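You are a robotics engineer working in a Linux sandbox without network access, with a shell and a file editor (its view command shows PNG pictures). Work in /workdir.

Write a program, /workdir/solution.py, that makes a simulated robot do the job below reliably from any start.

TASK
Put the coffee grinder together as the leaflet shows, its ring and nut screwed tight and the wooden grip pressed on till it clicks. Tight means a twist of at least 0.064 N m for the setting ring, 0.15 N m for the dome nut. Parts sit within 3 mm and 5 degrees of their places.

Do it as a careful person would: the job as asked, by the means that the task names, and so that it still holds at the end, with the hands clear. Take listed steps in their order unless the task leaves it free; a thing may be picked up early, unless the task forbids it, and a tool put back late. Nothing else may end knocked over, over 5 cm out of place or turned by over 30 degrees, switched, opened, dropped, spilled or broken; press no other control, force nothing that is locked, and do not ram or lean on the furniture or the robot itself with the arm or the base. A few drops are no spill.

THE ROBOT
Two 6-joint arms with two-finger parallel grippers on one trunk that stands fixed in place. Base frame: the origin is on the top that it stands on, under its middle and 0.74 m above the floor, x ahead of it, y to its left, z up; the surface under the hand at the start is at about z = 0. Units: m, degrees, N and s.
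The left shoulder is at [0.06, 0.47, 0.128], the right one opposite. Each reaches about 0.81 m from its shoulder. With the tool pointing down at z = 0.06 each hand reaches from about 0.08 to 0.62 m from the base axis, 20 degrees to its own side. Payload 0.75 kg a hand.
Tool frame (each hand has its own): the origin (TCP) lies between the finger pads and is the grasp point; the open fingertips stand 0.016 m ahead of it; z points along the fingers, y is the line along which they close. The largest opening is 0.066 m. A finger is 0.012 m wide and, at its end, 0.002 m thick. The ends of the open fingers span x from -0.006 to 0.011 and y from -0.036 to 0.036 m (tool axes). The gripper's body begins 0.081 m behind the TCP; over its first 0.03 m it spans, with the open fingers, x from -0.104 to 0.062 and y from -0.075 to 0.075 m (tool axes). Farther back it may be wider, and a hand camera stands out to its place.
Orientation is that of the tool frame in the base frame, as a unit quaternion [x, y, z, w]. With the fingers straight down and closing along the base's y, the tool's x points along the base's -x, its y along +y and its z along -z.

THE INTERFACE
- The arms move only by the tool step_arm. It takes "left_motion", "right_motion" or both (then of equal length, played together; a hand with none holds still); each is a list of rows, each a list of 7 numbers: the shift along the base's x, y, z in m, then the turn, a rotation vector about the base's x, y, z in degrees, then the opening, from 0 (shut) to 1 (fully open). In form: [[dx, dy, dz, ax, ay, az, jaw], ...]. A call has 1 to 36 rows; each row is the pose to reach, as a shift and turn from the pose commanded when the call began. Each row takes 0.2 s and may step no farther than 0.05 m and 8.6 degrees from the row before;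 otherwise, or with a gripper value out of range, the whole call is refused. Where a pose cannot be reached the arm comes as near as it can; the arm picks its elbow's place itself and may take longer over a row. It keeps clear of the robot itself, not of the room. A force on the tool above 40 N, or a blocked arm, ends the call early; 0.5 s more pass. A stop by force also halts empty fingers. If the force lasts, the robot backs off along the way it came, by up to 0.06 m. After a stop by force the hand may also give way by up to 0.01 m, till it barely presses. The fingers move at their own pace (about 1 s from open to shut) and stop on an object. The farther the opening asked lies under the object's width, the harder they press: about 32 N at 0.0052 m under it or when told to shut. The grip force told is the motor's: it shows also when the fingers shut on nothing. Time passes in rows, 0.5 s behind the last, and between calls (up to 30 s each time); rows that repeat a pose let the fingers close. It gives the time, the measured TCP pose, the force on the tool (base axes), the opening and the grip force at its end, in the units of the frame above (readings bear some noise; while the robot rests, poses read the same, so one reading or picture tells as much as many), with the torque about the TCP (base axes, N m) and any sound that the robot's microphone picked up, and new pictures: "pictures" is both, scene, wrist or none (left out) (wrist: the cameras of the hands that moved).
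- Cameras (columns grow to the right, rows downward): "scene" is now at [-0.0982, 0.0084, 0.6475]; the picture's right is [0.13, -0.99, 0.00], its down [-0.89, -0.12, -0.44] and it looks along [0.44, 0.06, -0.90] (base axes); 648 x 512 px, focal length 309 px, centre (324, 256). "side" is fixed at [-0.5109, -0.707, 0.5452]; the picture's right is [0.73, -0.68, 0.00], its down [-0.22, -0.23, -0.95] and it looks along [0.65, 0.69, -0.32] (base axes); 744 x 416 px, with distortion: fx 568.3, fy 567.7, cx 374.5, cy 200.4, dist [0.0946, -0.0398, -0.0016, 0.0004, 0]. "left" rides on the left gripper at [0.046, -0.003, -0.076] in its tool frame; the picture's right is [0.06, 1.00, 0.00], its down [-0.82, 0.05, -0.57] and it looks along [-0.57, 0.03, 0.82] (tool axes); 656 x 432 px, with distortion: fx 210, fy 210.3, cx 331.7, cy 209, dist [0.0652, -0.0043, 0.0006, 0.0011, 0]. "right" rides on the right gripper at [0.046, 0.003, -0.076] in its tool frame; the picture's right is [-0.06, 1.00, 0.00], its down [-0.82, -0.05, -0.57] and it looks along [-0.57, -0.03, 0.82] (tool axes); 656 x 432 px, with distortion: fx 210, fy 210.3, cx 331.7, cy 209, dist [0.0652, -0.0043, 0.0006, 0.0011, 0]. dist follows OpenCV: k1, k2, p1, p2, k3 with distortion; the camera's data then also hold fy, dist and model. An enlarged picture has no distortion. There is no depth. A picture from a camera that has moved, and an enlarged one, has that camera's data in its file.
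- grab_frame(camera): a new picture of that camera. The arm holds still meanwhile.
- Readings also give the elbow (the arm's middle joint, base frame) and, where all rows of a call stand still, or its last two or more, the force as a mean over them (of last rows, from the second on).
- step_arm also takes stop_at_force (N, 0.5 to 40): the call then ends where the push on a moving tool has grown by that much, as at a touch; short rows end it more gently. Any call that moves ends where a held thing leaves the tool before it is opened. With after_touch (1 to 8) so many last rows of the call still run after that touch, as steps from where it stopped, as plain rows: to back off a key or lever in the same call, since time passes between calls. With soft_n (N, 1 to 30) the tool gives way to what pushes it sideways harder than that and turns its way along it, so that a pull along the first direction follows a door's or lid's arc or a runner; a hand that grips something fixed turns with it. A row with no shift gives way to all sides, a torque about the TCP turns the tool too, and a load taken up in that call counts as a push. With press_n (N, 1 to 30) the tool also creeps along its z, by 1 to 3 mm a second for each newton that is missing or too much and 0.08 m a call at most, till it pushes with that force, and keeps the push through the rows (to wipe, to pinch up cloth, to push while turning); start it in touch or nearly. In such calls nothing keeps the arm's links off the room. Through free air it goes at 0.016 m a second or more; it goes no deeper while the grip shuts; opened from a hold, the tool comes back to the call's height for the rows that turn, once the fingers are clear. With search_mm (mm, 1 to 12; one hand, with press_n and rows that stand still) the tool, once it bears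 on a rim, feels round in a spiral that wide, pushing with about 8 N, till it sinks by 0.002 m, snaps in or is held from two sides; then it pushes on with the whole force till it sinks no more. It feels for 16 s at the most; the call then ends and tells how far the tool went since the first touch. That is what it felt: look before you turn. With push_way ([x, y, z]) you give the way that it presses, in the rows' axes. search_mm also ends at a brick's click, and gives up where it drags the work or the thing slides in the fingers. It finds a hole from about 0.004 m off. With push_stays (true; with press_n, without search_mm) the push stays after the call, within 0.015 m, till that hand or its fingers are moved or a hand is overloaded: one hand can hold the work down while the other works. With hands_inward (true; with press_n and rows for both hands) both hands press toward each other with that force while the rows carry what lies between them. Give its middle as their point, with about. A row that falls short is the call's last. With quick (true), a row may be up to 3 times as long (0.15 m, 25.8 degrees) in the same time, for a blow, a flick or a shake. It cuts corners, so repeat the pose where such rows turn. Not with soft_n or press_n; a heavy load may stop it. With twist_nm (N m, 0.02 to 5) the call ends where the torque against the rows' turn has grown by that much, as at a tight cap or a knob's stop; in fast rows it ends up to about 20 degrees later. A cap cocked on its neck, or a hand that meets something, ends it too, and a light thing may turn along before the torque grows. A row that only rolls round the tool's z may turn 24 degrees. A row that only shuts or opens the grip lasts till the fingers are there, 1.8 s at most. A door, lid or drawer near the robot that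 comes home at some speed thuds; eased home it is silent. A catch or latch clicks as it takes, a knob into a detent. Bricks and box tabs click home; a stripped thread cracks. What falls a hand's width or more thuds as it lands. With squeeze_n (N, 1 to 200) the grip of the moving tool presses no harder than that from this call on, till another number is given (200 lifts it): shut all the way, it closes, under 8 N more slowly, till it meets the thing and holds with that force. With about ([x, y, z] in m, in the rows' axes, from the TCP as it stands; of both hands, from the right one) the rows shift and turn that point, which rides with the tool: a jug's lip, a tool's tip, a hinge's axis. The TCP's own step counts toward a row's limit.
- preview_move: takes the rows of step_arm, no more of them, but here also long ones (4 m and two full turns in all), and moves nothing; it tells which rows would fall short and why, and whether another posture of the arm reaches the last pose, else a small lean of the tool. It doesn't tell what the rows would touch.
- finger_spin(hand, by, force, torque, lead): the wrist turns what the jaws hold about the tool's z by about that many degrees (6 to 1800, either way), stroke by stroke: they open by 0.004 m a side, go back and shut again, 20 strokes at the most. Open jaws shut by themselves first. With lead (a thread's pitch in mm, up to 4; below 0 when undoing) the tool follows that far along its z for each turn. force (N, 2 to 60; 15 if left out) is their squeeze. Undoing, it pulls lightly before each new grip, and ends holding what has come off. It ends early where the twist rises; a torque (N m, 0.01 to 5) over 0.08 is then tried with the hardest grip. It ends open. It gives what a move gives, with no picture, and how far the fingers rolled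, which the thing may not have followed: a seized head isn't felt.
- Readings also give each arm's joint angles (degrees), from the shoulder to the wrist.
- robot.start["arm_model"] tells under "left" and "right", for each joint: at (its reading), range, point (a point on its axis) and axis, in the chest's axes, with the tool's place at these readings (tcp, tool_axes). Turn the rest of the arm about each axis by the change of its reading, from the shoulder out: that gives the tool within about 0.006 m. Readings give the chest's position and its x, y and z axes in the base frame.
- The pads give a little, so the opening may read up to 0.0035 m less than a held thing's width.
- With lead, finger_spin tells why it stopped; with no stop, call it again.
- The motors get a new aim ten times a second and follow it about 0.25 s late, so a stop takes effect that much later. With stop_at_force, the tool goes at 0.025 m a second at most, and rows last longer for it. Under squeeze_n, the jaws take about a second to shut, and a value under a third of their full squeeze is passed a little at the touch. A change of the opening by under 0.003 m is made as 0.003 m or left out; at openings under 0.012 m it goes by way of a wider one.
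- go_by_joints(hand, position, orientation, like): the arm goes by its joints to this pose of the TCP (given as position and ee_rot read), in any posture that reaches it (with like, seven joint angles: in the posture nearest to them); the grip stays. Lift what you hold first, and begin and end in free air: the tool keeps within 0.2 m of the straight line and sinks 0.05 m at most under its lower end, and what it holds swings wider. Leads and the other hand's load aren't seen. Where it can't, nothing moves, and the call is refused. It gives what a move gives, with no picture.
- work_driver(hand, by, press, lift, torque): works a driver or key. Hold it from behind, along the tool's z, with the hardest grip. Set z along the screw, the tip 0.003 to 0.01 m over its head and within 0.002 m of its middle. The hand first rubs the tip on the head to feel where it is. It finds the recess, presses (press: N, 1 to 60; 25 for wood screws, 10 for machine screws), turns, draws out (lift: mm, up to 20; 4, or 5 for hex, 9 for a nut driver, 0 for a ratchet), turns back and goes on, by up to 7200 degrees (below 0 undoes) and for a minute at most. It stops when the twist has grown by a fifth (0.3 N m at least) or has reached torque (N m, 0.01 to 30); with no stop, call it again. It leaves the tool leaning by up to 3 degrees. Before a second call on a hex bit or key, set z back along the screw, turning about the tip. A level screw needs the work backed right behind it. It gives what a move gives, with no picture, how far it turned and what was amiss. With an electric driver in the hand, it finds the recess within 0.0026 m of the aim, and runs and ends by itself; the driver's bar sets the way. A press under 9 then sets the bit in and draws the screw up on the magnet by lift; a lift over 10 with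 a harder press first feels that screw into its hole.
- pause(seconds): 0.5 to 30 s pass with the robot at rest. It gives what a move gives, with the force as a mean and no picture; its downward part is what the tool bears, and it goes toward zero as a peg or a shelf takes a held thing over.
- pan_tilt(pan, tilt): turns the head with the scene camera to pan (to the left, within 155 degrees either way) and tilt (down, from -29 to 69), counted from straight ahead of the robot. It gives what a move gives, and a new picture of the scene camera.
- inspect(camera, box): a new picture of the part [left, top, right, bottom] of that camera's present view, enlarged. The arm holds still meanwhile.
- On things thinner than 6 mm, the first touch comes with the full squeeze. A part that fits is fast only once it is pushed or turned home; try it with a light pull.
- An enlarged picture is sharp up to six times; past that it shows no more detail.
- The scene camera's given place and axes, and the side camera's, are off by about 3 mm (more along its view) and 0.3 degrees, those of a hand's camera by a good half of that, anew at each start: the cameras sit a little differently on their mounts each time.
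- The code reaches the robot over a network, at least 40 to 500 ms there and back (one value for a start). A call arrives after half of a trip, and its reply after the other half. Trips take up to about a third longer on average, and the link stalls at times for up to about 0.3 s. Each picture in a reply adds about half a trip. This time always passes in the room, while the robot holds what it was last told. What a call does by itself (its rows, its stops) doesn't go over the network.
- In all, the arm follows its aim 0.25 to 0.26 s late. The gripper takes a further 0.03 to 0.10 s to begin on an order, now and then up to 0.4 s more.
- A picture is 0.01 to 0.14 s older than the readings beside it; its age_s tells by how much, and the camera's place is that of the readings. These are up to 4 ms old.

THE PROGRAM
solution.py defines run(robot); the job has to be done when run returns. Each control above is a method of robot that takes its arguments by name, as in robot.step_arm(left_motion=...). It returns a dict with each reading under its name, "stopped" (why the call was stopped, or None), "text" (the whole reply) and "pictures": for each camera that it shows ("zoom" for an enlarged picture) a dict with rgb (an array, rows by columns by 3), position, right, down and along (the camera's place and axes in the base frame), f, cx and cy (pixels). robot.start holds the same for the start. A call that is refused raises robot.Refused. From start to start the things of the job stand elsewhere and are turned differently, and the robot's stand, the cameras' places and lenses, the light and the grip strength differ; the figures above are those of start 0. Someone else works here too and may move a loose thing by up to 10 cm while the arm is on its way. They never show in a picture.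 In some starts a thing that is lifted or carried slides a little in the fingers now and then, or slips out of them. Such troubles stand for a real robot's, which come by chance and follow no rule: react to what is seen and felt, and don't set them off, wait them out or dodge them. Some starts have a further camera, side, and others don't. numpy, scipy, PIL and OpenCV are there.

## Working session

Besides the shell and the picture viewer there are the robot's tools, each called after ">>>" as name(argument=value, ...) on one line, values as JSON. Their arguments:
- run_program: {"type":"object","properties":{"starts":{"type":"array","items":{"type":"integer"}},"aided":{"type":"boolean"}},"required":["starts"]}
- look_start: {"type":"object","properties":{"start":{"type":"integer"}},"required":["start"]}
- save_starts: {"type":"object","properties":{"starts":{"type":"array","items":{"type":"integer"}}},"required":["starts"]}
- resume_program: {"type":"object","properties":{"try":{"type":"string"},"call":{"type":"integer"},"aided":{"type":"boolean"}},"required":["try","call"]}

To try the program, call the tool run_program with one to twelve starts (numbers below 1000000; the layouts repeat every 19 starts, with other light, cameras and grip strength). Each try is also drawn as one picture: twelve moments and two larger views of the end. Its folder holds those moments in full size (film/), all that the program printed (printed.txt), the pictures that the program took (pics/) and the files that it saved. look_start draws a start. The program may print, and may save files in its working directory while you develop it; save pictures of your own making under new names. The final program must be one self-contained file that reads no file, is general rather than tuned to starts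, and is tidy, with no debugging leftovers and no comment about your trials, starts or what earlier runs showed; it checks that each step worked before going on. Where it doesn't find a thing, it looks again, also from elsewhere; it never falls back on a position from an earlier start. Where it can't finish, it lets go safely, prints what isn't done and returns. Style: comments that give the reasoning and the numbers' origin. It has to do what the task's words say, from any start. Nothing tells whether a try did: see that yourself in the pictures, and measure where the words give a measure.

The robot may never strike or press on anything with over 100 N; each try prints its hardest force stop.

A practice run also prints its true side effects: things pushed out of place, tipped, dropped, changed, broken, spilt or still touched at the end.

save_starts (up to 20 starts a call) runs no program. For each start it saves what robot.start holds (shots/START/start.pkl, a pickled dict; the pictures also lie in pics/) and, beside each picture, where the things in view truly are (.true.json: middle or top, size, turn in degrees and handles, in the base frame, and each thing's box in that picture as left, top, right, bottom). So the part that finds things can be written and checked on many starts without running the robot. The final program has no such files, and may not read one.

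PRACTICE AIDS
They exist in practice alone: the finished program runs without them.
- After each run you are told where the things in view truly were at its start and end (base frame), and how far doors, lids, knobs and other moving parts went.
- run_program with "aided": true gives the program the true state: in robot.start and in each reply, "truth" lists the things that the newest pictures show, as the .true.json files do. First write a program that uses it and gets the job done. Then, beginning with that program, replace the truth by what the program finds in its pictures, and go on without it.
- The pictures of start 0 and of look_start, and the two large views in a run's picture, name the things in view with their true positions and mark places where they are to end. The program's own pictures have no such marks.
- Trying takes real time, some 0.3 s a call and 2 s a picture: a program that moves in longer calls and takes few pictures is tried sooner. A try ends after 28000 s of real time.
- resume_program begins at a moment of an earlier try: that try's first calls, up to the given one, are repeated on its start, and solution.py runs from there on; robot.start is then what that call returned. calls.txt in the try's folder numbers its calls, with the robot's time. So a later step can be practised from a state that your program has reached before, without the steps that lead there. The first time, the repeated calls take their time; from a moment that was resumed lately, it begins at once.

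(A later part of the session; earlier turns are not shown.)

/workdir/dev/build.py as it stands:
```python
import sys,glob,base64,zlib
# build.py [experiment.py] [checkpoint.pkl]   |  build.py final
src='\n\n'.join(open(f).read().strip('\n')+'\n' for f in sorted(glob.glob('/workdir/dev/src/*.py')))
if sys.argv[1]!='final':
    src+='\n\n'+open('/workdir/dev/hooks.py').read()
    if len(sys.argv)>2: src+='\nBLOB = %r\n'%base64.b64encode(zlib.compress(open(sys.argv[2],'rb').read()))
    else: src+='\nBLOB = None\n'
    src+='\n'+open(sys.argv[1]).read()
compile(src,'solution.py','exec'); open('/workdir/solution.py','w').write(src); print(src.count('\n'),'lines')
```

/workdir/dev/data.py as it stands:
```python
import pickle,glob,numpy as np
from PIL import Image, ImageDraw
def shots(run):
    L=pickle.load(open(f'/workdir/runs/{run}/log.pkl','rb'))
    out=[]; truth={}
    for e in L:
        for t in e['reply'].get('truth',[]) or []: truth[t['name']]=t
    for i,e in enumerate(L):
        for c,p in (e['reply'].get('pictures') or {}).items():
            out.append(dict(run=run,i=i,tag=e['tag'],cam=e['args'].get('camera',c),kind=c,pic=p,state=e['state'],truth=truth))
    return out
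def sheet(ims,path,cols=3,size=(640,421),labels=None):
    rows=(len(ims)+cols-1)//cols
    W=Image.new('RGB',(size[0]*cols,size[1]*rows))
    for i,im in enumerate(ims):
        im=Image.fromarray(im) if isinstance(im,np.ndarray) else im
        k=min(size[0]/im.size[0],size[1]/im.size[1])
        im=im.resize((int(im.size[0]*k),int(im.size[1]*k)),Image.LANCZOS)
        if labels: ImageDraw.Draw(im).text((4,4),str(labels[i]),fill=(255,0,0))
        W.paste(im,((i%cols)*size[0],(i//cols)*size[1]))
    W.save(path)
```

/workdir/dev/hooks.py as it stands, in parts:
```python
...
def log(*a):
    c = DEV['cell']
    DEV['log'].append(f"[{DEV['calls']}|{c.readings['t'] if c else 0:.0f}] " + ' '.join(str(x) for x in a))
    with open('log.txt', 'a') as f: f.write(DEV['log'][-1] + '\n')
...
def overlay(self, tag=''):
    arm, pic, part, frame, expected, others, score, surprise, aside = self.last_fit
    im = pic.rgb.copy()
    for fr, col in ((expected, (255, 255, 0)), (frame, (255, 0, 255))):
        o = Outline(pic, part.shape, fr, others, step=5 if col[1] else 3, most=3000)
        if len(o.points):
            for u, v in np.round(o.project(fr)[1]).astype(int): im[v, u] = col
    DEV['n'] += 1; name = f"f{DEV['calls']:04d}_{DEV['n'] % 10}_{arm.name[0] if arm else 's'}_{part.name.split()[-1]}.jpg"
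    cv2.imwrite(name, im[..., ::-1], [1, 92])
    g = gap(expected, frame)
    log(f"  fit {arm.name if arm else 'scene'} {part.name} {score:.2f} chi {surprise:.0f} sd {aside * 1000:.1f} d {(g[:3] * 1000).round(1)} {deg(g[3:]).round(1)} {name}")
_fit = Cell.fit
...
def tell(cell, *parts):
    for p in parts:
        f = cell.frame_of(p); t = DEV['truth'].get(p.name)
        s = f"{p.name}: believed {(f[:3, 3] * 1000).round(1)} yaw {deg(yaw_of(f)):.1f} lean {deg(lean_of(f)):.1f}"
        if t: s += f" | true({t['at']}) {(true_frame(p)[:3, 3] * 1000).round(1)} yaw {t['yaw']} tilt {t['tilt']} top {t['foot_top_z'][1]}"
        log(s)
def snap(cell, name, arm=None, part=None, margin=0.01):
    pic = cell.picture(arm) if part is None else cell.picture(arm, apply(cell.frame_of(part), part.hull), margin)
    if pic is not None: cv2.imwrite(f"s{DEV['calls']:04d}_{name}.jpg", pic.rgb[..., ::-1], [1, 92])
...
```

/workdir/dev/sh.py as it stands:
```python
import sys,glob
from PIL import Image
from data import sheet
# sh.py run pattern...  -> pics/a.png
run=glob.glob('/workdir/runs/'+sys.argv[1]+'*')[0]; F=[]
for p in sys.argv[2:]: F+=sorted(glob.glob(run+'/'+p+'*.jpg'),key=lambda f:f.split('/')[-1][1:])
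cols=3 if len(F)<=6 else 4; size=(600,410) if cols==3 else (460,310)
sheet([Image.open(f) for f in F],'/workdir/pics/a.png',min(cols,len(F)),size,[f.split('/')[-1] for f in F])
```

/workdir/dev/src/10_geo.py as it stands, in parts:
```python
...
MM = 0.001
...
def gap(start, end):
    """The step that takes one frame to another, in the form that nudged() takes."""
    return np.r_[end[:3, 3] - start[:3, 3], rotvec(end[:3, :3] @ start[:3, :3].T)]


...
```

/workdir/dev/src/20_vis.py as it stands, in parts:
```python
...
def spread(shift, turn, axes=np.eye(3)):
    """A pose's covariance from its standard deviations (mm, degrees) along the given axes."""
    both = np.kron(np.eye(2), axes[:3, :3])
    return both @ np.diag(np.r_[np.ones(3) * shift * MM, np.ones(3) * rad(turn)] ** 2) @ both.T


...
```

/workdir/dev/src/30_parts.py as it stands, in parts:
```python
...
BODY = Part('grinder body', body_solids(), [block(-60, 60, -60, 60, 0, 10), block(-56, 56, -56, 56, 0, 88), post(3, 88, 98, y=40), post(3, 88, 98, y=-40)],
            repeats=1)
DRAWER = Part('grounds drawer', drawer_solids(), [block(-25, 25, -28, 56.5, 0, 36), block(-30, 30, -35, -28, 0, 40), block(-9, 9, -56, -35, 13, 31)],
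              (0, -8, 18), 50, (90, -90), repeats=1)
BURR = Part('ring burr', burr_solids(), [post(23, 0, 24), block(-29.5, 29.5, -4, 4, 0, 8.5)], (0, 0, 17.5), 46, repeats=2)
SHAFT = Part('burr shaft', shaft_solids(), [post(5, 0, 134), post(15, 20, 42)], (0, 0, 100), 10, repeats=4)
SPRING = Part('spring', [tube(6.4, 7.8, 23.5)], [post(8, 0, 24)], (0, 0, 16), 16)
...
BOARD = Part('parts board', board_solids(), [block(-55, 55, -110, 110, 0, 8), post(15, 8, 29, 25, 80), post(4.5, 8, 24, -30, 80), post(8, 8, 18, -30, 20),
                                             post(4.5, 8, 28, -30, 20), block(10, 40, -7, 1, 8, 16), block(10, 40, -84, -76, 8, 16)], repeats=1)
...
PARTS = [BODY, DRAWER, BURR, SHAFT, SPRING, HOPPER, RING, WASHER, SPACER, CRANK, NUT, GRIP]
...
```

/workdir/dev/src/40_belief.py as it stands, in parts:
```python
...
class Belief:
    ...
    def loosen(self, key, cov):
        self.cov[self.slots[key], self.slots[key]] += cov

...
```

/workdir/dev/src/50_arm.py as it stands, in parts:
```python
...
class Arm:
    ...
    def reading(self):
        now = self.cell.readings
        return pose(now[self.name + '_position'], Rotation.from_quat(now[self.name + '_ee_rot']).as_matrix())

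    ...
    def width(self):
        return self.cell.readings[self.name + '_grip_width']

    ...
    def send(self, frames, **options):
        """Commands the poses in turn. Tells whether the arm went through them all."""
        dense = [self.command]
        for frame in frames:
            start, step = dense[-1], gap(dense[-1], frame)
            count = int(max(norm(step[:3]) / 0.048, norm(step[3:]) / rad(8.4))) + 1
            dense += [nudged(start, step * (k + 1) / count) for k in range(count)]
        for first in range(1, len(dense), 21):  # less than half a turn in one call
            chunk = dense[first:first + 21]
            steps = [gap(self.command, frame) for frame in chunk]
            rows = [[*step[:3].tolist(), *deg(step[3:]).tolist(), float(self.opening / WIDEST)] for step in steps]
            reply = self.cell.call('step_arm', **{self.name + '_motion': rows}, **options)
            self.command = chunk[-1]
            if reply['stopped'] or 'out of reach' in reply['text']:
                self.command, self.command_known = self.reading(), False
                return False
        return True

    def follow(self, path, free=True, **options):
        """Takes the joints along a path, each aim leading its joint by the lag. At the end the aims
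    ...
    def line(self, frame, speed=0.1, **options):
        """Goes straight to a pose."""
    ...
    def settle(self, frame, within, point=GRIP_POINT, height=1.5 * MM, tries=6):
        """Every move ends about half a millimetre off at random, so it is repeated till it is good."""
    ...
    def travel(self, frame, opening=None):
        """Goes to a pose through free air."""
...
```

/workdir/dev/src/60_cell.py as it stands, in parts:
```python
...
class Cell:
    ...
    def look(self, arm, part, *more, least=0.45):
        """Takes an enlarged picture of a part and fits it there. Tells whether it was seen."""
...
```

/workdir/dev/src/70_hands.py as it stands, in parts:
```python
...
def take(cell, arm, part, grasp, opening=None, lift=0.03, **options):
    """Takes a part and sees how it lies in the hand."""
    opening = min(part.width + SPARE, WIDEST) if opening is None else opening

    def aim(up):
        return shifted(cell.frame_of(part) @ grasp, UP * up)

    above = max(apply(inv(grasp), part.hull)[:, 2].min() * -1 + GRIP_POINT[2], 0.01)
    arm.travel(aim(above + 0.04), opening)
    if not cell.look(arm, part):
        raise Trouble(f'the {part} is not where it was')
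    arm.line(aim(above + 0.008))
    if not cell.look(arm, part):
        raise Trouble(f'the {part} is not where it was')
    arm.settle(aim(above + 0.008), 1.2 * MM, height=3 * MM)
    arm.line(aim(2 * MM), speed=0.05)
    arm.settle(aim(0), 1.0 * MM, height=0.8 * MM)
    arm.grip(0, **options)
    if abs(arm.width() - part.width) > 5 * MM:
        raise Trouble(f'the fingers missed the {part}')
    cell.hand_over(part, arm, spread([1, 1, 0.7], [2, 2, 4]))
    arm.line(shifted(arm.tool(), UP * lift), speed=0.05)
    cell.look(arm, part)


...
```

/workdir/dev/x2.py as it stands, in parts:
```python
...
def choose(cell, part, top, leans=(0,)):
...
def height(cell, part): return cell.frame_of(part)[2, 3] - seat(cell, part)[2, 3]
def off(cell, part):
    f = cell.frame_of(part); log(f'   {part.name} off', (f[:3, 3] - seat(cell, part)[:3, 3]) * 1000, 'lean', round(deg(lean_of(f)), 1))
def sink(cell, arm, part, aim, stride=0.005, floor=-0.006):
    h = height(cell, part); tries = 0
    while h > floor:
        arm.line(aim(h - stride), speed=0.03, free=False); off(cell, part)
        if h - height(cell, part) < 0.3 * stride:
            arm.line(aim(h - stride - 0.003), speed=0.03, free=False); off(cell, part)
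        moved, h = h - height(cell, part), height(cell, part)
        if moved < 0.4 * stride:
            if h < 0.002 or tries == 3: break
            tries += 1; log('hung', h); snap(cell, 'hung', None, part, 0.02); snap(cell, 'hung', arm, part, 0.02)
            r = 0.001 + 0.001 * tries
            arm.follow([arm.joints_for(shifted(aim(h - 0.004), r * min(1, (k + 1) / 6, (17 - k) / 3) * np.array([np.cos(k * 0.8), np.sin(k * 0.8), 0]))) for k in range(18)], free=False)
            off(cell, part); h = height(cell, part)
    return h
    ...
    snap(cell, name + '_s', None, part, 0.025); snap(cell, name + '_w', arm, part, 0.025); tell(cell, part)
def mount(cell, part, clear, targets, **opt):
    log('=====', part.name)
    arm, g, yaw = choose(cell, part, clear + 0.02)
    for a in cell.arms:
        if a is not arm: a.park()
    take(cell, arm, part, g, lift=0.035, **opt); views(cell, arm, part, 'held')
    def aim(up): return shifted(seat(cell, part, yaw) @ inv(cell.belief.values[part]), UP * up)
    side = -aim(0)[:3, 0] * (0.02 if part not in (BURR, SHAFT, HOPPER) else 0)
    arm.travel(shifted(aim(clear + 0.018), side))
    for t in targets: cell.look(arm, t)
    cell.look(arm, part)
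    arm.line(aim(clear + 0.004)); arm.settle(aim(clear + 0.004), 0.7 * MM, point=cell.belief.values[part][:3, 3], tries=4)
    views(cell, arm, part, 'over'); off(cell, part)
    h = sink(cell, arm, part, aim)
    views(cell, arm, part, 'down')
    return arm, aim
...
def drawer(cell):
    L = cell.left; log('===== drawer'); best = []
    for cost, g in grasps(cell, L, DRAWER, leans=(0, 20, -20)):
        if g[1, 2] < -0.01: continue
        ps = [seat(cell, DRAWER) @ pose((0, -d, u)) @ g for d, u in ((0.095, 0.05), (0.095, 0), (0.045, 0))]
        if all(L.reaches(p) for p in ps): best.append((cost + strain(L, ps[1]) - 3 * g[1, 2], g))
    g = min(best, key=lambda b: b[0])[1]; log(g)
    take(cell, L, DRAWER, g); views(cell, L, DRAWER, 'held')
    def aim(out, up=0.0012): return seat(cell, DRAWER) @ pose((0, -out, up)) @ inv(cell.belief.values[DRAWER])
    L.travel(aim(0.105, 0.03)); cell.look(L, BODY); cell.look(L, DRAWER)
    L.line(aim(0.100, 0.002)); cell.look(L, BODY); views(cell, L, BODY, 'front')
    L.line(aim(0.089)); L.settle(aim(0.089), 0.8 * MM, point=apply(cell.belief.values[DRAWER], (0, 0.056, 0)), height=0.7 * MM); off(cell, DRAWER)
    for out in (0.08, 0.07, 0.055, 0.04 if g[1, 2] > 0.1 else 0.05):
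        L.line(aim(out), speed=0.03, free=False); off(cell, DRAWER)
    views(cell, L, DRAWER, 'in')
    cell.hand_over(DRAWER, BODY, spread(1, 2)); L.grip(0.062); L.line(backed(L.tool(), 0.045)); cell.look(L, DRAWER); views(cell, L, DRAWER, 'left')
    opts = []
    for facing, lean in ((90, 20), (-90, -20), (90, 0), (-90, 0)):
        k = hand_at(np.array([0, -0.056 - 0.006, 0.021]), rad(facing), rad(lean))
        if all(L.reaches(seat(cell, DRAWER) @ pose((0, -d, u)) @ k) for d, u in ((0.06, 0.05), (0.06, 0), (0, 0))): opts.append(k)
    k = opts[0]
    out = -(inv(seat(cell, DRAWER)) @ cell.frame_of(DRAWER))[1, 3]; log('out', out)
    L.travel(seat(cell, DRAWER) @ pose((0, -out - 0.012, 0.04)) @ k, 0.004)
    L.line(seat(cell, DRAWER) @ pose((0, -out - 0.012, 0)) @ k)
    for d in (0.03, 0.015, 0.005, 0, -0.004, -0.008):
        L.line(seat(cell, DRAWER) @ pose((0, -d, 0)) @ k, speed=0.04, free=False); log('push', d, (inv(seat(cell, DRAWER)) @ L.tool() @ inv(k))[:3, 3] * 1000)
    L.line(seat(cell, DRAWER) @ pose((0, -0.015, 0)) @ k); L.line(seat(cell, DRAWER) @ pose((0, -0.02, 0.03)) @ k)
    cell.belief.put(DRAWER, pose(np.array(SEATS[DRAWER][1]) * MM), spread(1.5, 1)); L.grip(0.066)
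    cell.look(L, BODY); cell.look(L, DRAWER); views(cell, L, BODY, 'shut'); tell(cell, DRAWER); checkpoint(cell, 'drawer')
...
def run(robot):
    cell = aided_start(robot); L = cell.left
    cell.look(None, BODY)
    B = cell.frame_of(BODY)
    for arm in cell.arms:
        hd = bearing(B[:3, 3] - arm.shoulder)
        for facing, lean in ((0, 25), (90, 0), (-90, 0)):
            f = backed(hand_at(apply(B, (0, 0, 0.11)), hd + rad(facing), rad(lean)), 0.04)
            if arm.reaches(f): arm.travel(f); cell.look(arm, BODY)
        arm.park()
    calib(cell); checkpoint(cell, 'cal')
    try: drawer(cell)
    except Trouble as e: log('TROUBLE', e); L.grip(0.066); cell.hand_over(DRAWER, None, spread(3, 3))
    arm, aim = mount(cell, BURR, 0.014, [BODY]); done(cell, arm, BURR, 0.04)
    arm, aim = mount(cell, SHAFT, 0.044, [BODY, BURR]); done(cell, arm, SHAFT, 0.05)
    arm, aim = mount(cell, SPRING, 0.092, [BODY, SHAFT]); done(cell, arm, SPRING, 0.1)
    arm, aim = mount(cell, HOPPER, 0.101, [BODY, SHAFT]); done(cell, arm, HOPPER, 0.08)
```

```bash
cd /workdir/dev; sed -n '/===== drawer/,$p' ../runs/011_start6/log.txt | cut -c1-190 | head -130; python3 sh.py 011 s
```

```text
[30|68] ===== drawer
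[30|68] [[-0.    1.   -0.    0.  ]
 [ 0.94  0.    0.34 -0.02]
 [ 0.34  0.   -0.94  0.03]
 [ 0.    0.    0.    1.  ]]
[31|72]   move l n=13 at [293.7 330.   88.7] miss [ 0.7 -0.4  1. ] [-0.1 -0.5  0. ] F [-2.0, -0.1, -0.2] w 66.0
[32|72]   fit left grounds drawer 0.59 chi 2 sd 1.7 d [-0.2  0.6 -1.1] [0.1 0.  0.1] f0032_0_l_drawer.jpg
[33|74]   move l n=2 at [294.2 330.5  56.5] miss [1.1 0.1 0.7] [-0.1 -0.6 -0. ] F [2.4, -0.3, 0.2] w 66.0
[34|74]   fit left grounds drawer 0.53 chi 2 sd 0.3 d [-0.2  0.3  0.4] [ 0. -0.  0.] f0034_1_l_drawer.jpg
[35|76]   move l n=4 at [293.  329.9  20.7] miss [ 0.  -0.5  0.6] [-0.2 -0.  -0.1] F [-2.9, 0.9, -0.9] w 66.0
[36|78]   move l n=1 at [294.  330.1  18.9] miss [ 1.  -0.3  0.8] [-0.1 -0.4  0.2] F [0.7, 0.4, 0.4] w 66.0
[37|79]   move l n=1 at [292.7 330.6  19.2] miss [-0.2  0.1  1.1] [0.  0.1 0.1] F [-0.8, 0.0, 0.2] w 66.0
[38|80]   move l n=1 at [292.7 330.8  17.8] miss [-0.2  0.3 -0.3] [0.  0.1 0.1] F [-0.8, 0.8, -1.1] w 66.0
[40|84]   move l n=3 at [290.5 332.   46.1] miss [-1.8  0.9 -2. ] [ 0.2  0.3 -0. ] F [-1.9, 0.6, -1.7] w 54.0
[41|84]   fit left grounds drawer 0.60 chi 8 sd 1.0 d [ 1.2 -0.8 -1.9] [0.1 0.7 0.6] f0041_2_l_drawer.jpg
[43|84] grounds drawer: believed [281.9 329.7  29.7] yaw 106.5 lean 1.2 | true(43) [282.2 329.1  28. ] yaw 106.0 tilt 0 top 0.069
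[44|87]   >> step_arm stopped in row 5 (left hand): the held thing left the tool; the commanded pose is now the measured one stopped in row 5 (left hand): the held thing left the tool; the c
[44|87]   move l n=33 at [292.3 313.7 123.9] miss [178.  273.   67.5] [   4.5   -2.6 -168.9] F [-1.2, 0.0, 0.0] w 0.0
[44|87] TROUBLE the left hand was stopped on its way
[45|89] ===== ring burr
[48|99]   move l n=33 at [427.4 252.4  66.3] miss [-1.6 -0.6 -1.2] [-0.   0.1 -0.2] F [1.5, -0.9, -0.8] w 62.1
[49|99]   fit left ring burr 0.85 chi 5 sd 0.8 d [-0.9 -0.2  0.9] [ 0. -0.  0.] f0049_3_l_burr.jpg
[50|101]   move l n=2 at [428.  252.5  34.3] miss [-0.6 -0.7 -0.9] [-0.   0.1  0. ] F [0.2, -0.5, -0.4] w 62.1
[51|101]   fit left ring burr 0.86 chi 1 sd 0.3 d [ 0.2 -0.2  0.3] [ 0.  -0.1 -0. ] f0051_4_l_burr.jpg
[52|103]   move l n=2 at [428.6 253.8  18.8] miss [-0.1  0.6 -0.2] [0.1 0.1 0.1] F [1.3, -0.6, -0.4] w 62.1
[53|104]   move l n=1 at [428.  254.   16.5] miss [-0.7  0.8 -0.5] [-0.   0.   0.1] F [3.0, -2.0, 0.7] w 62.1
[54|106]   move l n=1 at [427.  254.2  16.6] miss [-1.6  1.1 -0.4] [-0.1  0.3  0.1] F [0.3, -0.5, 0.2] w 62.1
[55|107]   move l n=1 at [428.2 254.3  16.7] miss [-0.5  1.1 -0.3] [ 0.2 -0.  -0. ] F [-2.8, 1.7, 0.2] w 62.1
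[56|109]   move l n=1 at [427.6 253.6  15.5] miss [-1.   0.4 -1.5] [0.1 0.2 0.1] F [-1.6, 1.6, -1.1] w 62.1
[57|110]   move l n=1 at [427.7 253.9  16.4] miss [-0.9  0.7 -0.6] [0.2 0.3 0.1] F [-2.2, 1.6, -1.1] w 62.1
[58|112]   move l n=1 at [429.1 252.3  17.9] miss [ 0.4 -0.9  0.9] [-0.   0.   0.1] F [-2.1, 1.7, -1.1] w 62.1
[60|115]   move l n=4 at [430.5 251.7  51.2] miss [ 0.7 -0.6 -2.5] [0.1 0.3 0.1] F [-1.8, 1.4, -2.6] w 45.3
[61|115]   fit left ring burr 0.87 chi 1 sd 1.0 d [ 1.1  0.1 -0.1] [ 0.  -0.3  0.1] f0061_5_l_burr.jpg
[63|115] ring burr: believed [429.6 251.5  32.2] yaw -69.2 lean 0.4 | true(63) [431. 251.  32.] yaw -69.0 tilt 0 top 0.057
[65|126]   move l n=38 at [265.   17.5 122.9] miss [-1.1 -0.6 -2.2] [ 0.4  0.2 -0.2] F [-1.4, 3.4, -3.8] w 45.3
[66|126]   fit left grinder body 0.90 chi 2 sd 0.3 d [-0.1  0.1 -0.3] [-0.1  0.1 -0. ] f0066_6_l_body.jpg
[67|126]   fit left ring burr 0.17 chi 0 sd 0.1 d [-0. -0. -0.] [ 0. -0.  0.] f0067_7_l_burr.jpg
[68|128]   move l n=1 at [265.5  15.7 113.1] miss [-0.5 -2.1  2. ] [-0.5 -0.1 -0. ] F [-1.3, 1.2, -2.2] w 45.3
[69|129]   move l n=1 at [266.2  17.  113. ] miss [ 0.2 -0.9  1.9] [-0.2 -0.  -0.1] F [-1.1, 4.2, -3.1] w 45.3
[70|131]   move l n=1 at [266.5  17.2 111.8] miss [ 0.5 -0.7  0.7] [-0.1 -0.1  0.4] F [-0.5, 2.3, -1.6] w 45.3
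[71|132]   move l n=1 at [265.5  18.  109.7] miss [-0.5  0.1 -1.5] [ 0.   0.1 -0. ] F [-2.0, 5.4, -3.2] w 45.3
[73|132] ring burr: believed [266.3  17.9  90.7] yaw 79.9 lean 0.1 | true(73) [267.  18.  89.] yaw 76.0 tilt 0 top 0.113
[73|132]    ring burr off [-0.6   0.06 16.55] lean 0.1
[74|134]   move l n=1 at [266.   17.3 109.3] miss [-0.  -0.6  4.7] [-0.2 -0.  -0.1] F [-0.3, -1.9, 4.0] w 45.3
[74|134]    ring burr off [-0.04 -0.77 16.24] lean 0.2
[75|136]   move l n=2 at [266.7  16.8 109.3] miss [ 0.6 -1.   7.7] [-0.5 -0.2 -0.1] F [-2.0, 4.0, 2.5] w 45.3
[75|136]    ring burr off [ 0.69 -1.31 16.21] lean 0.5
[75|136] hung 0.016212130279436687
[78|141]   move l n=18 at [267.   17.1 109.3] miss [ 0.9 -0.7  4. ] [-0.5 -0.2 -0.1] F [0.9, -0.9, 1.2] w 45.3
[78|141]    ring burr off [ 0.99 -1.01 16.21] lean 0.5
[79|142]   move l n=1 at [266.6  16.8 109.4] miss [ 0.6 -1.   5.1] [-0.6 -0.1 -0. ] F [0.1, 1.8, -0.9] w 45.3
[79|142]    ring burr off [ 0.61 -1.38 16.32] lean 0.6
[80|144]   move l n=2 at [266.6  16.7 109.2] miss [ 0.5 -1.1  7.9] [-0.7 -0.2 -0. ] F [-2.3, 7.7, 0.6] w 45.3
[80|144]    ring burr off [ 0.58 -1.54 16.1 ] lean 0.7
[80|144] hung 0.016103291562995323
[83|149]   move l n=18 at [266.6  16.7 109.2] miss [ 0.6 -1.1  4. ] [-0.6 -0.1 -0.2] F [1.2, -4.2, 5.4] w 45.3
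[83|149]    ring burr off [ 0.61 -1.47 16.12] lean 0.6
[84|150]   move l n=1 at [266.7  16.7 109.2] miss [ 0.6 -1.1  5. ] [-0.6 -0.2 -0.2] F [-1.9, 1.3, -0.1] w 45.3
[84|150]    ring burr off [ 0.68 -1.47 16.11] lean 0.6
[85|152]   move l n=2 at [266.7  16.7 109.2] miss [ 0.6 -1.1  8. ] [-0.6 -0.2 -0.1] F [-0.8, 3.0, 5.3] w 45.3
[85|152]    ring burr off [ 0.68 -1.47 16.11] lean 0.6
[85|152] hung 0.01610788136325836
[88|157]   move l n=18 at [266.7  16.5 109.2] miss [ 0.6 -1.3  4. ] [-0.4 -0.3 -0.1] F [2.1, -2.9, 4.8] w 45.3
[88|157]    ring burr off [ 0.77 -1.54 16.11] lean 0.5
[89|158]   move l n=1 at [266.7  16.7 109.1] miss [ 0.6 -1.1  4.9] [-0.6 -0.4 -0.1] F [-0.4, 2.4, -1.3] w 45.3
[89|158]    ring burr off [ 0.82 -1.48 15.99] lean 0.8
[90|160]   move l n=2 at [266.7  16.6 109. ] miss [ 0.6 -1.2  7.8] [-0.7 -0.4 -0.1] F [0.5, 0.1, 6.0] w 45.3
[90|160]    ring burr off [ 0.82 -1.64 15.89] lean 0.8
[92|160] ring burr: believed [267.7  16.2  90. ] yaw 79.8 lean 0.8 | true(92) [268.  17.  87.] yaw 76.0 tilt 4 top 0.115
[94|164]   move l n=4 at [267.5  14.5 148.5] miss [ 1.1 -1.9 -0.6] [-0.1 -0.1 -0. ] F [2.9, -3.6, 1.5] w 55.2
[95|164]   fit left ring burr 0.52 chi 4 sd 0.6 d [-0.   0.7 -1.5] [-0.1  0.2 -0.3] f0095_8_l_burr.jpg
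[97|164] ring burr: believed [267.   17.   86.5] yaw 80.2 lean 0.2 | true(97) [267.  17.  89.] yaw 76.0 tilt 0 top 0.113
[97|164] checkpoint burr
[97|164] ===== burr shaft
[97|164] Traceback (most recent call last):
  File "solution.py", line 1210, in run
    try: main(robot)
         ~~~~^^^^^^^
  File "solution.py", line 1316, in run
    arm, aim = mount(cell, SHAFT, 0.044, [BODY, BURR]); done(cell, arm, SHAFT, 0.05)
               ~~~~~^^^^^^^^^^^^^^^^^^^^^^^^^^^^^^^^^^
  File "solution.py", line 1254, in mount
    arm, g, yaw = choose(cell, part, clear + 0.02)
                  ~~~~~~^^^^^^^^^^^^^^^^^^^^^^^^^^
  File "solution.py", line 1231, in choose
    if not best: raise Trouble('no way for ' + part.name)
                 ^^^^^^^^^^^^^^^^^^^^^^^^^^^^^^^^^^^^^^^^
<run_path>.Trouble: no way for burr shaft
```

View /workdir/pics/a.png

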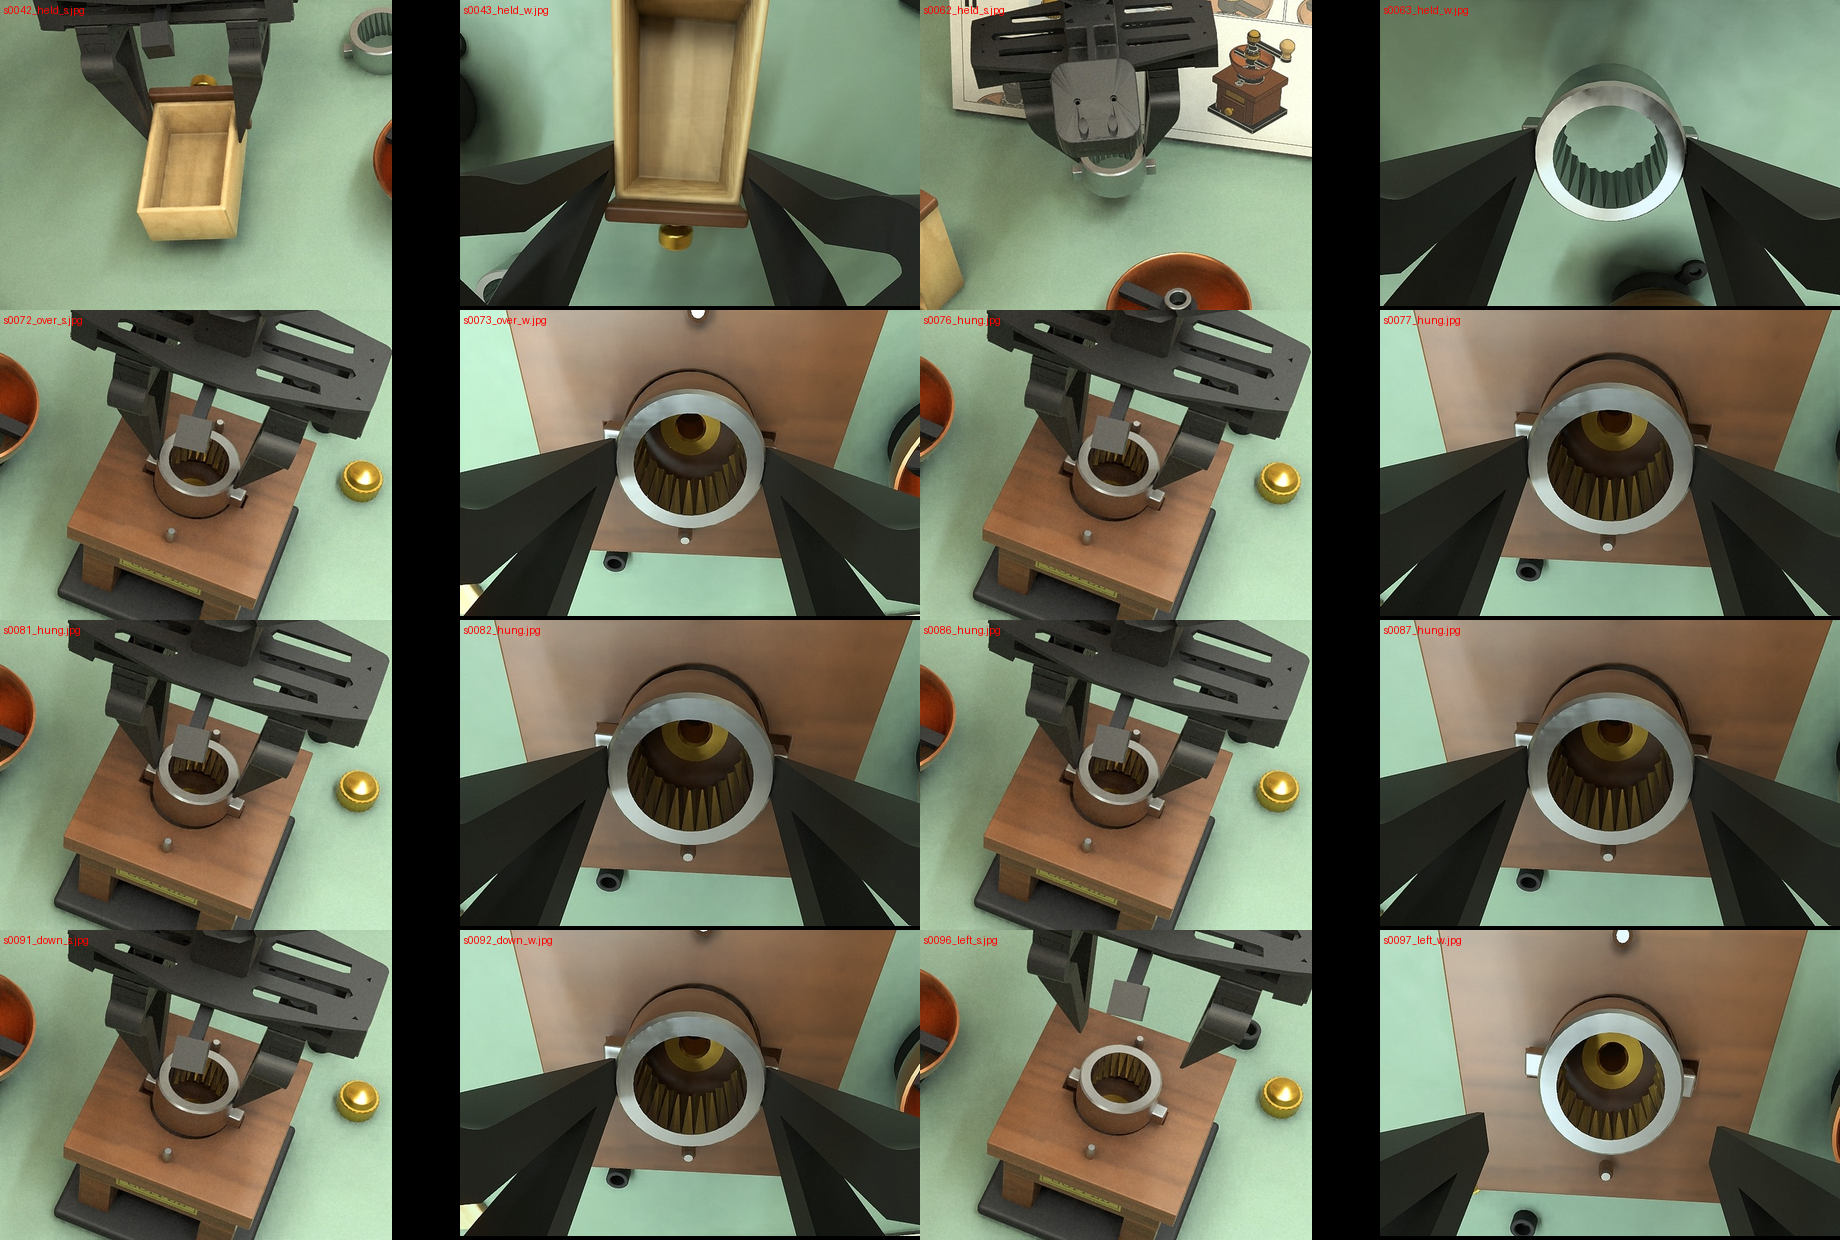

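```bash
cd /workdir/dev; python3 sh.py 011 f0032 f0034 f0041 s0042 f0061 f0067; ls ../runs/011_start6/film; cat sfit.py | head -80; sed -n 1,200p data.py
```

```text
00_0s.png
01_13s.png
02_27s.png
03_39s.png
04_53s.png
05_72s.png
06_84s.png
07_101s.png
08_113s.png
09_128s.png
10_152s.png
11_165s.png
from parts0 import *; from data import *
import sys,json,os,time
np.set_printoptions(precision=2,suppress=True,linewidth=200)
RUNS=['006_start%d'%k for k in (1,3,6,11,18,7)]
ALL=[s for r in RUNS for s in shots(r)]
def views(name,cams=('scene','left','right')):
    return [s for s in ALL if s['kind']=='zoom' and s['tag']==name and s['cam'] in cams and s['truth'][name]['tilt']==0]
def init(s,name,sh):
    pic=Picture(s['pic']); W=true_pose(s['truth'][name],sh); C=inv(pic.pose); T=C@W
    if s['cam']=='scene':
        cov=spread(4,[0.3,0.3,0.6],C); c=search(pic,sh,[T],0.012)
    else:
        cov=spread(12,3,C); c=search(pic,sh,[shifted(T,unit(T[:3,3])*d) for d in (-0.02,-0.01,0,0.01,0.02)],0.03,count=4)
    if not c: return None
    r=[refine([pic],sh,f,T,cov,slack=0.003) for _,f in c]
    f,sc,_=max(r,key=lambda a:a[1])
    return dict(pic=pic,T0=T,cov=cov,T=f,sc=sc,s=s)
def bundle(name,V,d,free=None,sig=1.0,sched=(2.0,1.2,0.8,0.5,0.4,0.3)):
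    f,_=P0[name]; keys=[k for k in d if free is None or k in free]; d0=dict(d)
    corners=lambda dd:np.concatenate([x.reshape(-1,3) for x in f(NS(dd))])*MM
    for slack in sched:
      for it in range(2):
        sh=build(name,d); c0=corners(d)
        D=np.array([(corners({**d,k:d[k]+0.01})-c0)/0.01 for k in keys])
        n=len(keys); H=np.zeros((n+6*len(V),)*2); g=np.zeros(n+6*len(V))
        H[:n,:n]=np.eye(n)/sig**2; g[:n]=[(d0[k]-d[k])/sig**2 for k in keys]
        for j,v in enumerate(V):
            T=v['T']; o=Outline(v['pic'],sh,T,step=2,most=1500)
            ix=np.r_[:n,n+6*j:n+6*j+6]; Pi=np.linalg.inv(v['cov'])
            H[np.ix_(ix[n:],ix[n:])]+=Pi; g[ix[n:]]+=Pi@gap(T,v['T0'])
            if len(o.points)<10: continue
            radius=max(2.5,slack*MM*v['pic'].f[0]/T[2,3])
            seen,dist,w,gain=o.match(T,radius,0.8 if radius<5 else 1.5)
            e=sh.edges[o.picked[0][o.keep]]; sr=o.picked[1][o.keep][None,:,None]
            dp=(D[:,e[:,0]]*(1-sr)+D[:,e[:,1]]*sr)@T[:3,:3].T
            J=np.hstack([np.sum(dp*gain,axis=2).T,gain,np.cross(seen-T[:3,3],gain)])
            v['sc']=(w*(abs(dist)<1.5)).mean()
            w=w/(1+(dist/(0.3*radius))**2)/(0.25*radius)**2*min(1,200/len(w))
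            H[np.ix_(ix,ix)]+=J.T@(w[:,None]*J); g[ix]+=J.T@(w*dist)
        st=np.linalg.solve(H,g)
        for i,k in enumerate(keys): d[k]+=st[i]
        for j,v in enumerate(V): v['T']=nudged(v['T'],st[n+6*j:n+6*j+6])
    sd=np.sqrt(np.diag(np.linalg.inv(H)))[:n]
    print(name,','.join(f'{k}={d[k]:.2f}'+('?' if s>0.25 else '') for k,s in zip(keys,sd)))
    print('   scores',np.array([v['sc'] for v in V]),'depth',np.array([(norm(v['T'][:3,3])-norm(v['T0'][:3,3]))*1000 for v in V]).round(0))
    return d
def crop(v,sh,size=480,flip=True):
    pic,T=v['pic'],v['T']; px=pic.pixels(apply(T,sh.corners)); lo,hi=np.maximum(px.min(0),0),np.minimum(px.max(0),pic.size); c=(lo+hi)/2; r=(hi-lo).max()/2*1.08
    k=size/(2*r); M=np.array([[k,0,size/2-k*c[0]],[0,k,size/2-k*c[1]]])
    im=cv2.warpAffine(pic.rgb,M,(size,size),flags=cv2.INTER_CUBIC)
    o=Outline(pic,sh,T,step=4/k,most=3000)
    if len(o.points):
        for u,w in np.round(o.project(T)[1]*k+M[:,2]).astype(int):
            if 0<=u<size and 0<=w<size: im[w,u]=(0,255,255) if im[w,u].sum()<380 else (0,0,255)
    return im[::-1,::-1] if flip and v['s']['cam']!='scene' else im
if __name__=='__main__':
    ims=[]
    for name in sys.argv[1:]:
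        name=[n for n in P0 if name in n][0]
        d=dict(P0[name][1]); sh=build(name,d)
        V=[v for v in (init(s,name,sh) for s in views(name)) if v]
        d=bundle(name,V,d); sh=build(name,d)
        V=[v for v in (init(s,name,sh) for s in views(name)) if v]
        m=np.median([v['sc'] for v in V]); V=[v for v in V if v['sc']>0.6*m]
        d=bundle(name,V,d,sched=(1.0,0.6,0.4,0.3)); sh=build(name,d)
        a=[v for v in V if v['s']['cam']=='scene']; b=sorted([v for v in V if v['s']['cam']!='scene'],key=lambda v:-v['sc'])
        ims+=[crop(v,sh) for v in (a[:1]+b[:1]+a[1:])[:2]]
    sheet(ims,'../pics/a.png',4,(480,480))
import pickle,glob,numpy as np
from PIL import Image, ImageDraw
def shots(run):
    L=pickle.load(open(f'/workdir/runs/{run}/log.pkl','rb'))
    out=[]; truth={}
    for e in L:
        for t in e['reply'].get('truth',[]) or []: truth[t['name']]=t
    for i,e in enumerate(L):
        for c,p in (e['reply'].get('pictures') or {}).items():
            out.append(dict(run=run,i=i,tag=e['tag'],cam=e['args'].get('camera',c),kind=c,pic=p,state=e['state'],truth=truth))
    return out
def sheet(ims,path,cols=3,size=(640,421),labels=None):
    rows=(len(ims)+cols-1)//cols
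    W=Image.new('RGB',(size[0]*cols,size[1]*rows))
    for i,im in enumerate(ims):
        im=Image.fromarray(im) if isinstance(im,np.ndarray) else im
        k=min(size[0]/im.size[0],size[1]/im.size[1])
        im=im.resize((int(im.size[0]*k),int(im.size[1]*k)),Image.LANCZOS)
        if labels: ImageDraw.Draw(im).text((4,4),str(labels[i]),fill=(255,0,0))
        W.paste(im,((i%cols)*size[0],(i//cols)*size[1]))
    W.save(path)
```

View /workdir/pics/a.png

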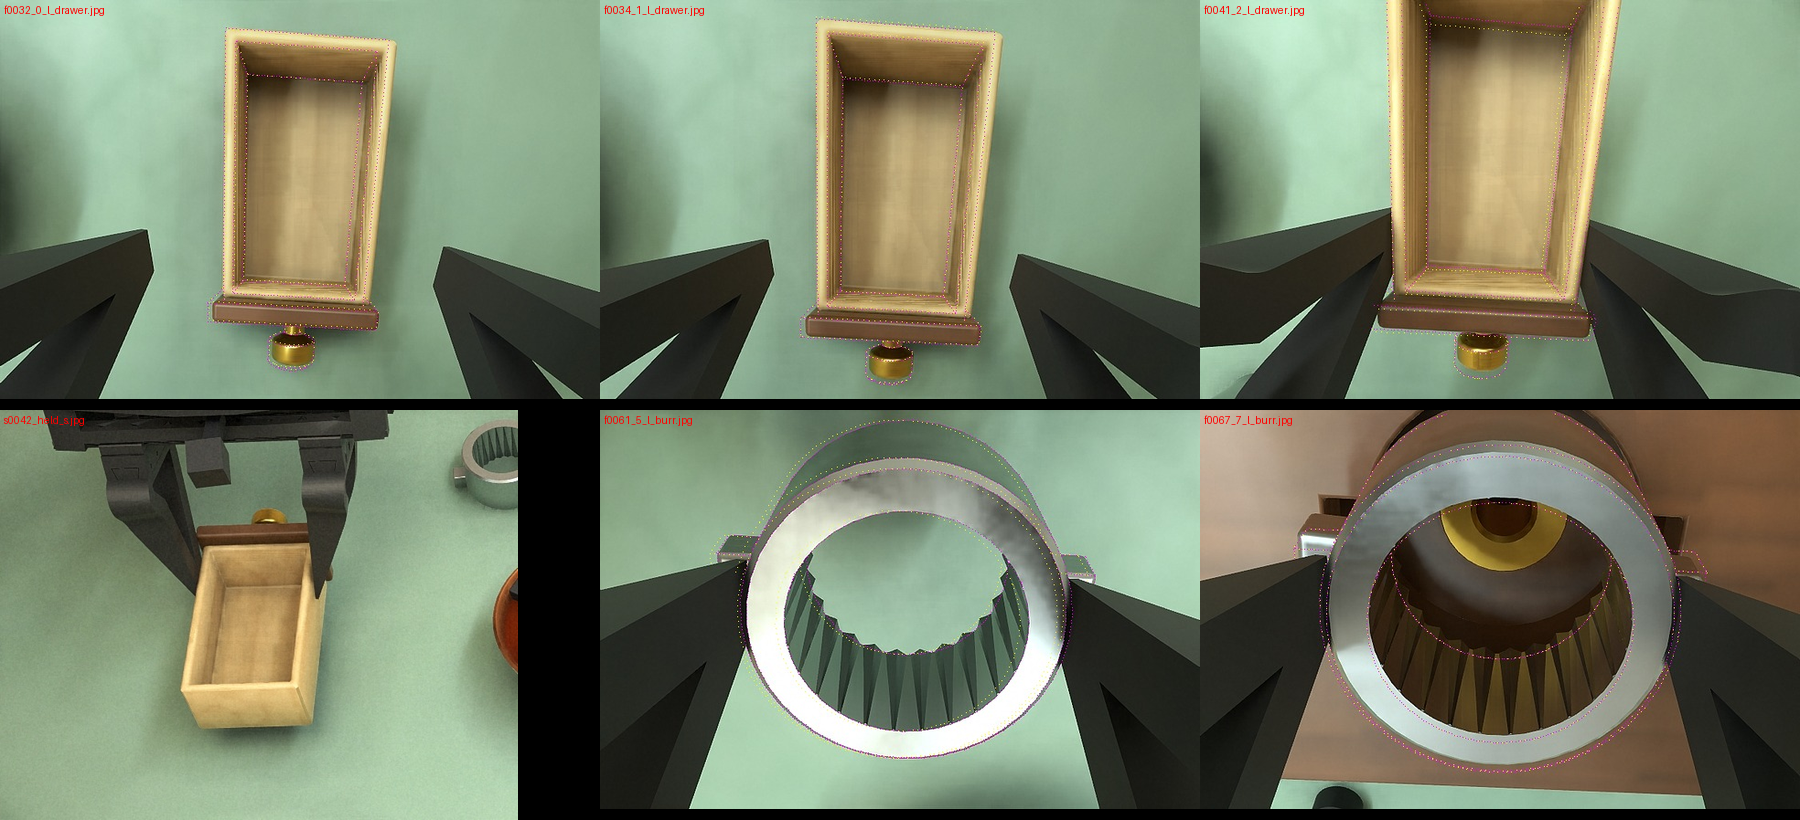

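```bash
cd /workdir/dev; python3 - <<'EOF'
import re
s=open('hooks.py').read()
s=s.replace("""    g = gap(expected, frame)
    log(f"  fit""","""    with open('fits.pkl', 'ab') as f: pickle.dump(dict(name=name, part=part.name, jpg=cv2.imencode('.jpg', pic.rgb, [1, 96])[1].tobytes(), f=pic.f, centre=pic.centre, frame=frame, score=score, held=bool(arm) and self.carriers.get(part) is arm, width=arm.width() if arm else 0,
        others=[(next((p.name for p in PARTS + [BOARD] if p.shape is sh), 'fingers'), fr) for sh, fr in others]), f)
    g = gap(expected, frame)
    log(f"  fit""")
open('hooks.py','w').write(s)
s=open('src/30_parts.py').read()
s=s.replace("(0, -8, 18), 50","(0, -4, 24), 50")
open('src/30_parts.py','w').write(s)
s=open('src/70_hands.py').read()
s=s.replace("arm.settle(aim(above + 0.008), 1.2 * MM, height=3 * MM)","arm.settle(aim(above + 0.008), 2 * MM, height=4 * MM)").replace("arm.settle(aim(0), 1.0 * MM, height=0.8 * MM)","arm.settle(aim(0), 1.5 * MM, height=1.2 * MM)")
open('src/70_hands.py','w').write(s)
s=open('src/50_arm.py').read()
s=s.replace("            if reply['stopped'] or 'out of reach' in reply['text']:\n                self.command, self.command_known = self.reading(), False\n                return False\n","            if reply['stopped'] or 'out of reach' in reply['text']:\n                self.command, self.command_known = self.reading(), False\n                return False\n            if 'press_n' in options:\n                self.command, self.command_known = self.reading(), False\n")
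open('src/50_arm.py','w').write(s)
s=open('x2.py').read()
a=s.index('def sink'); b=s.index('def views')
s=s[:a]+'''def sink(cell, arm, part, aim, stride=0.006, floor=-0.006):
    h = height(cell, part); tries = 0
    while h > floor:
        arm.line(aim(h - stride), speed=0.03, free=False); off(cell, part)
        if h - height(cell, part) < 0.3 * stride:
            arm.line(aim(h - stride - 0.003), speed=0.03, free=False); off(cell, part)
        moved, h = h - height(cell, part), height(cell, part)
        if moved < 0.4 * stride:
            if h < 0.002 or tries == 2: break
            tries += 1; log('hung', h); snap(cell, 'hung', None, part, 0.02); snap(cell, 'hung', arm, part, 0.02)
            arm.send([arm.command] * 3, press_n=6, search_mm=3, push_way=[0, 0, -1])
            off(cell, part); h = height(cell, part)
    return h
'''+s[b:]
s=s.replace("arm, g, yaw = choose(cell, part, clear + 0.02)","arm, g, yaw = choose(cell, part, clear + 0.02, leans)").replace("def mount(cell, part, clear, targets, **opt):","def mount(cell, part, clear, targets, leans=(0,), **opt):")
s=s.replace("""    for t in targets: cell.look(arm, t)
    cell.look(arm, part)
""","""    cell.belief.loosen(part, spread([1, 0.3, 1.5], [1, 2.5, 2.5])); cell.look(arm, part); tell(cell, part)
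    for t in targets: cell.look(arm, t)
""")
s=s.replace("L.travel(aim(0.105, 0.03)); cell.look(L, BODY); cell.look(L, DRAWER)","L.travel(aim(0.105, 0.03)); cell.belief.loosen(DRAWER, spread([1, 0.3, 1.5], [1, 2.5, 1])); cell.look(L, DRAWER); cell.look(L, BODY); tell(cell, DRAWER)")
s=s.replace("0.04 if g[1, 2] > 0.1 else 0.05","0.046 if g[1, 2] > 0.1 else 0.054")
s=s.replace("mount(cell, SHAFT, 0.044, [BODY, BURR])","mount(cell, SHAFT, 0.044, [BODY, BURR], (0, 15, 30))").replace("mount(cell, SPRING, 0.092, [BODY, SHAFT])","mount(cell, SPRING, 0.092, [BODY, SHAFT], (0, 10))")
open('x2.py','w').write(s)
EOF
python3 build.py x2.py
```

```text
1321 lines
```

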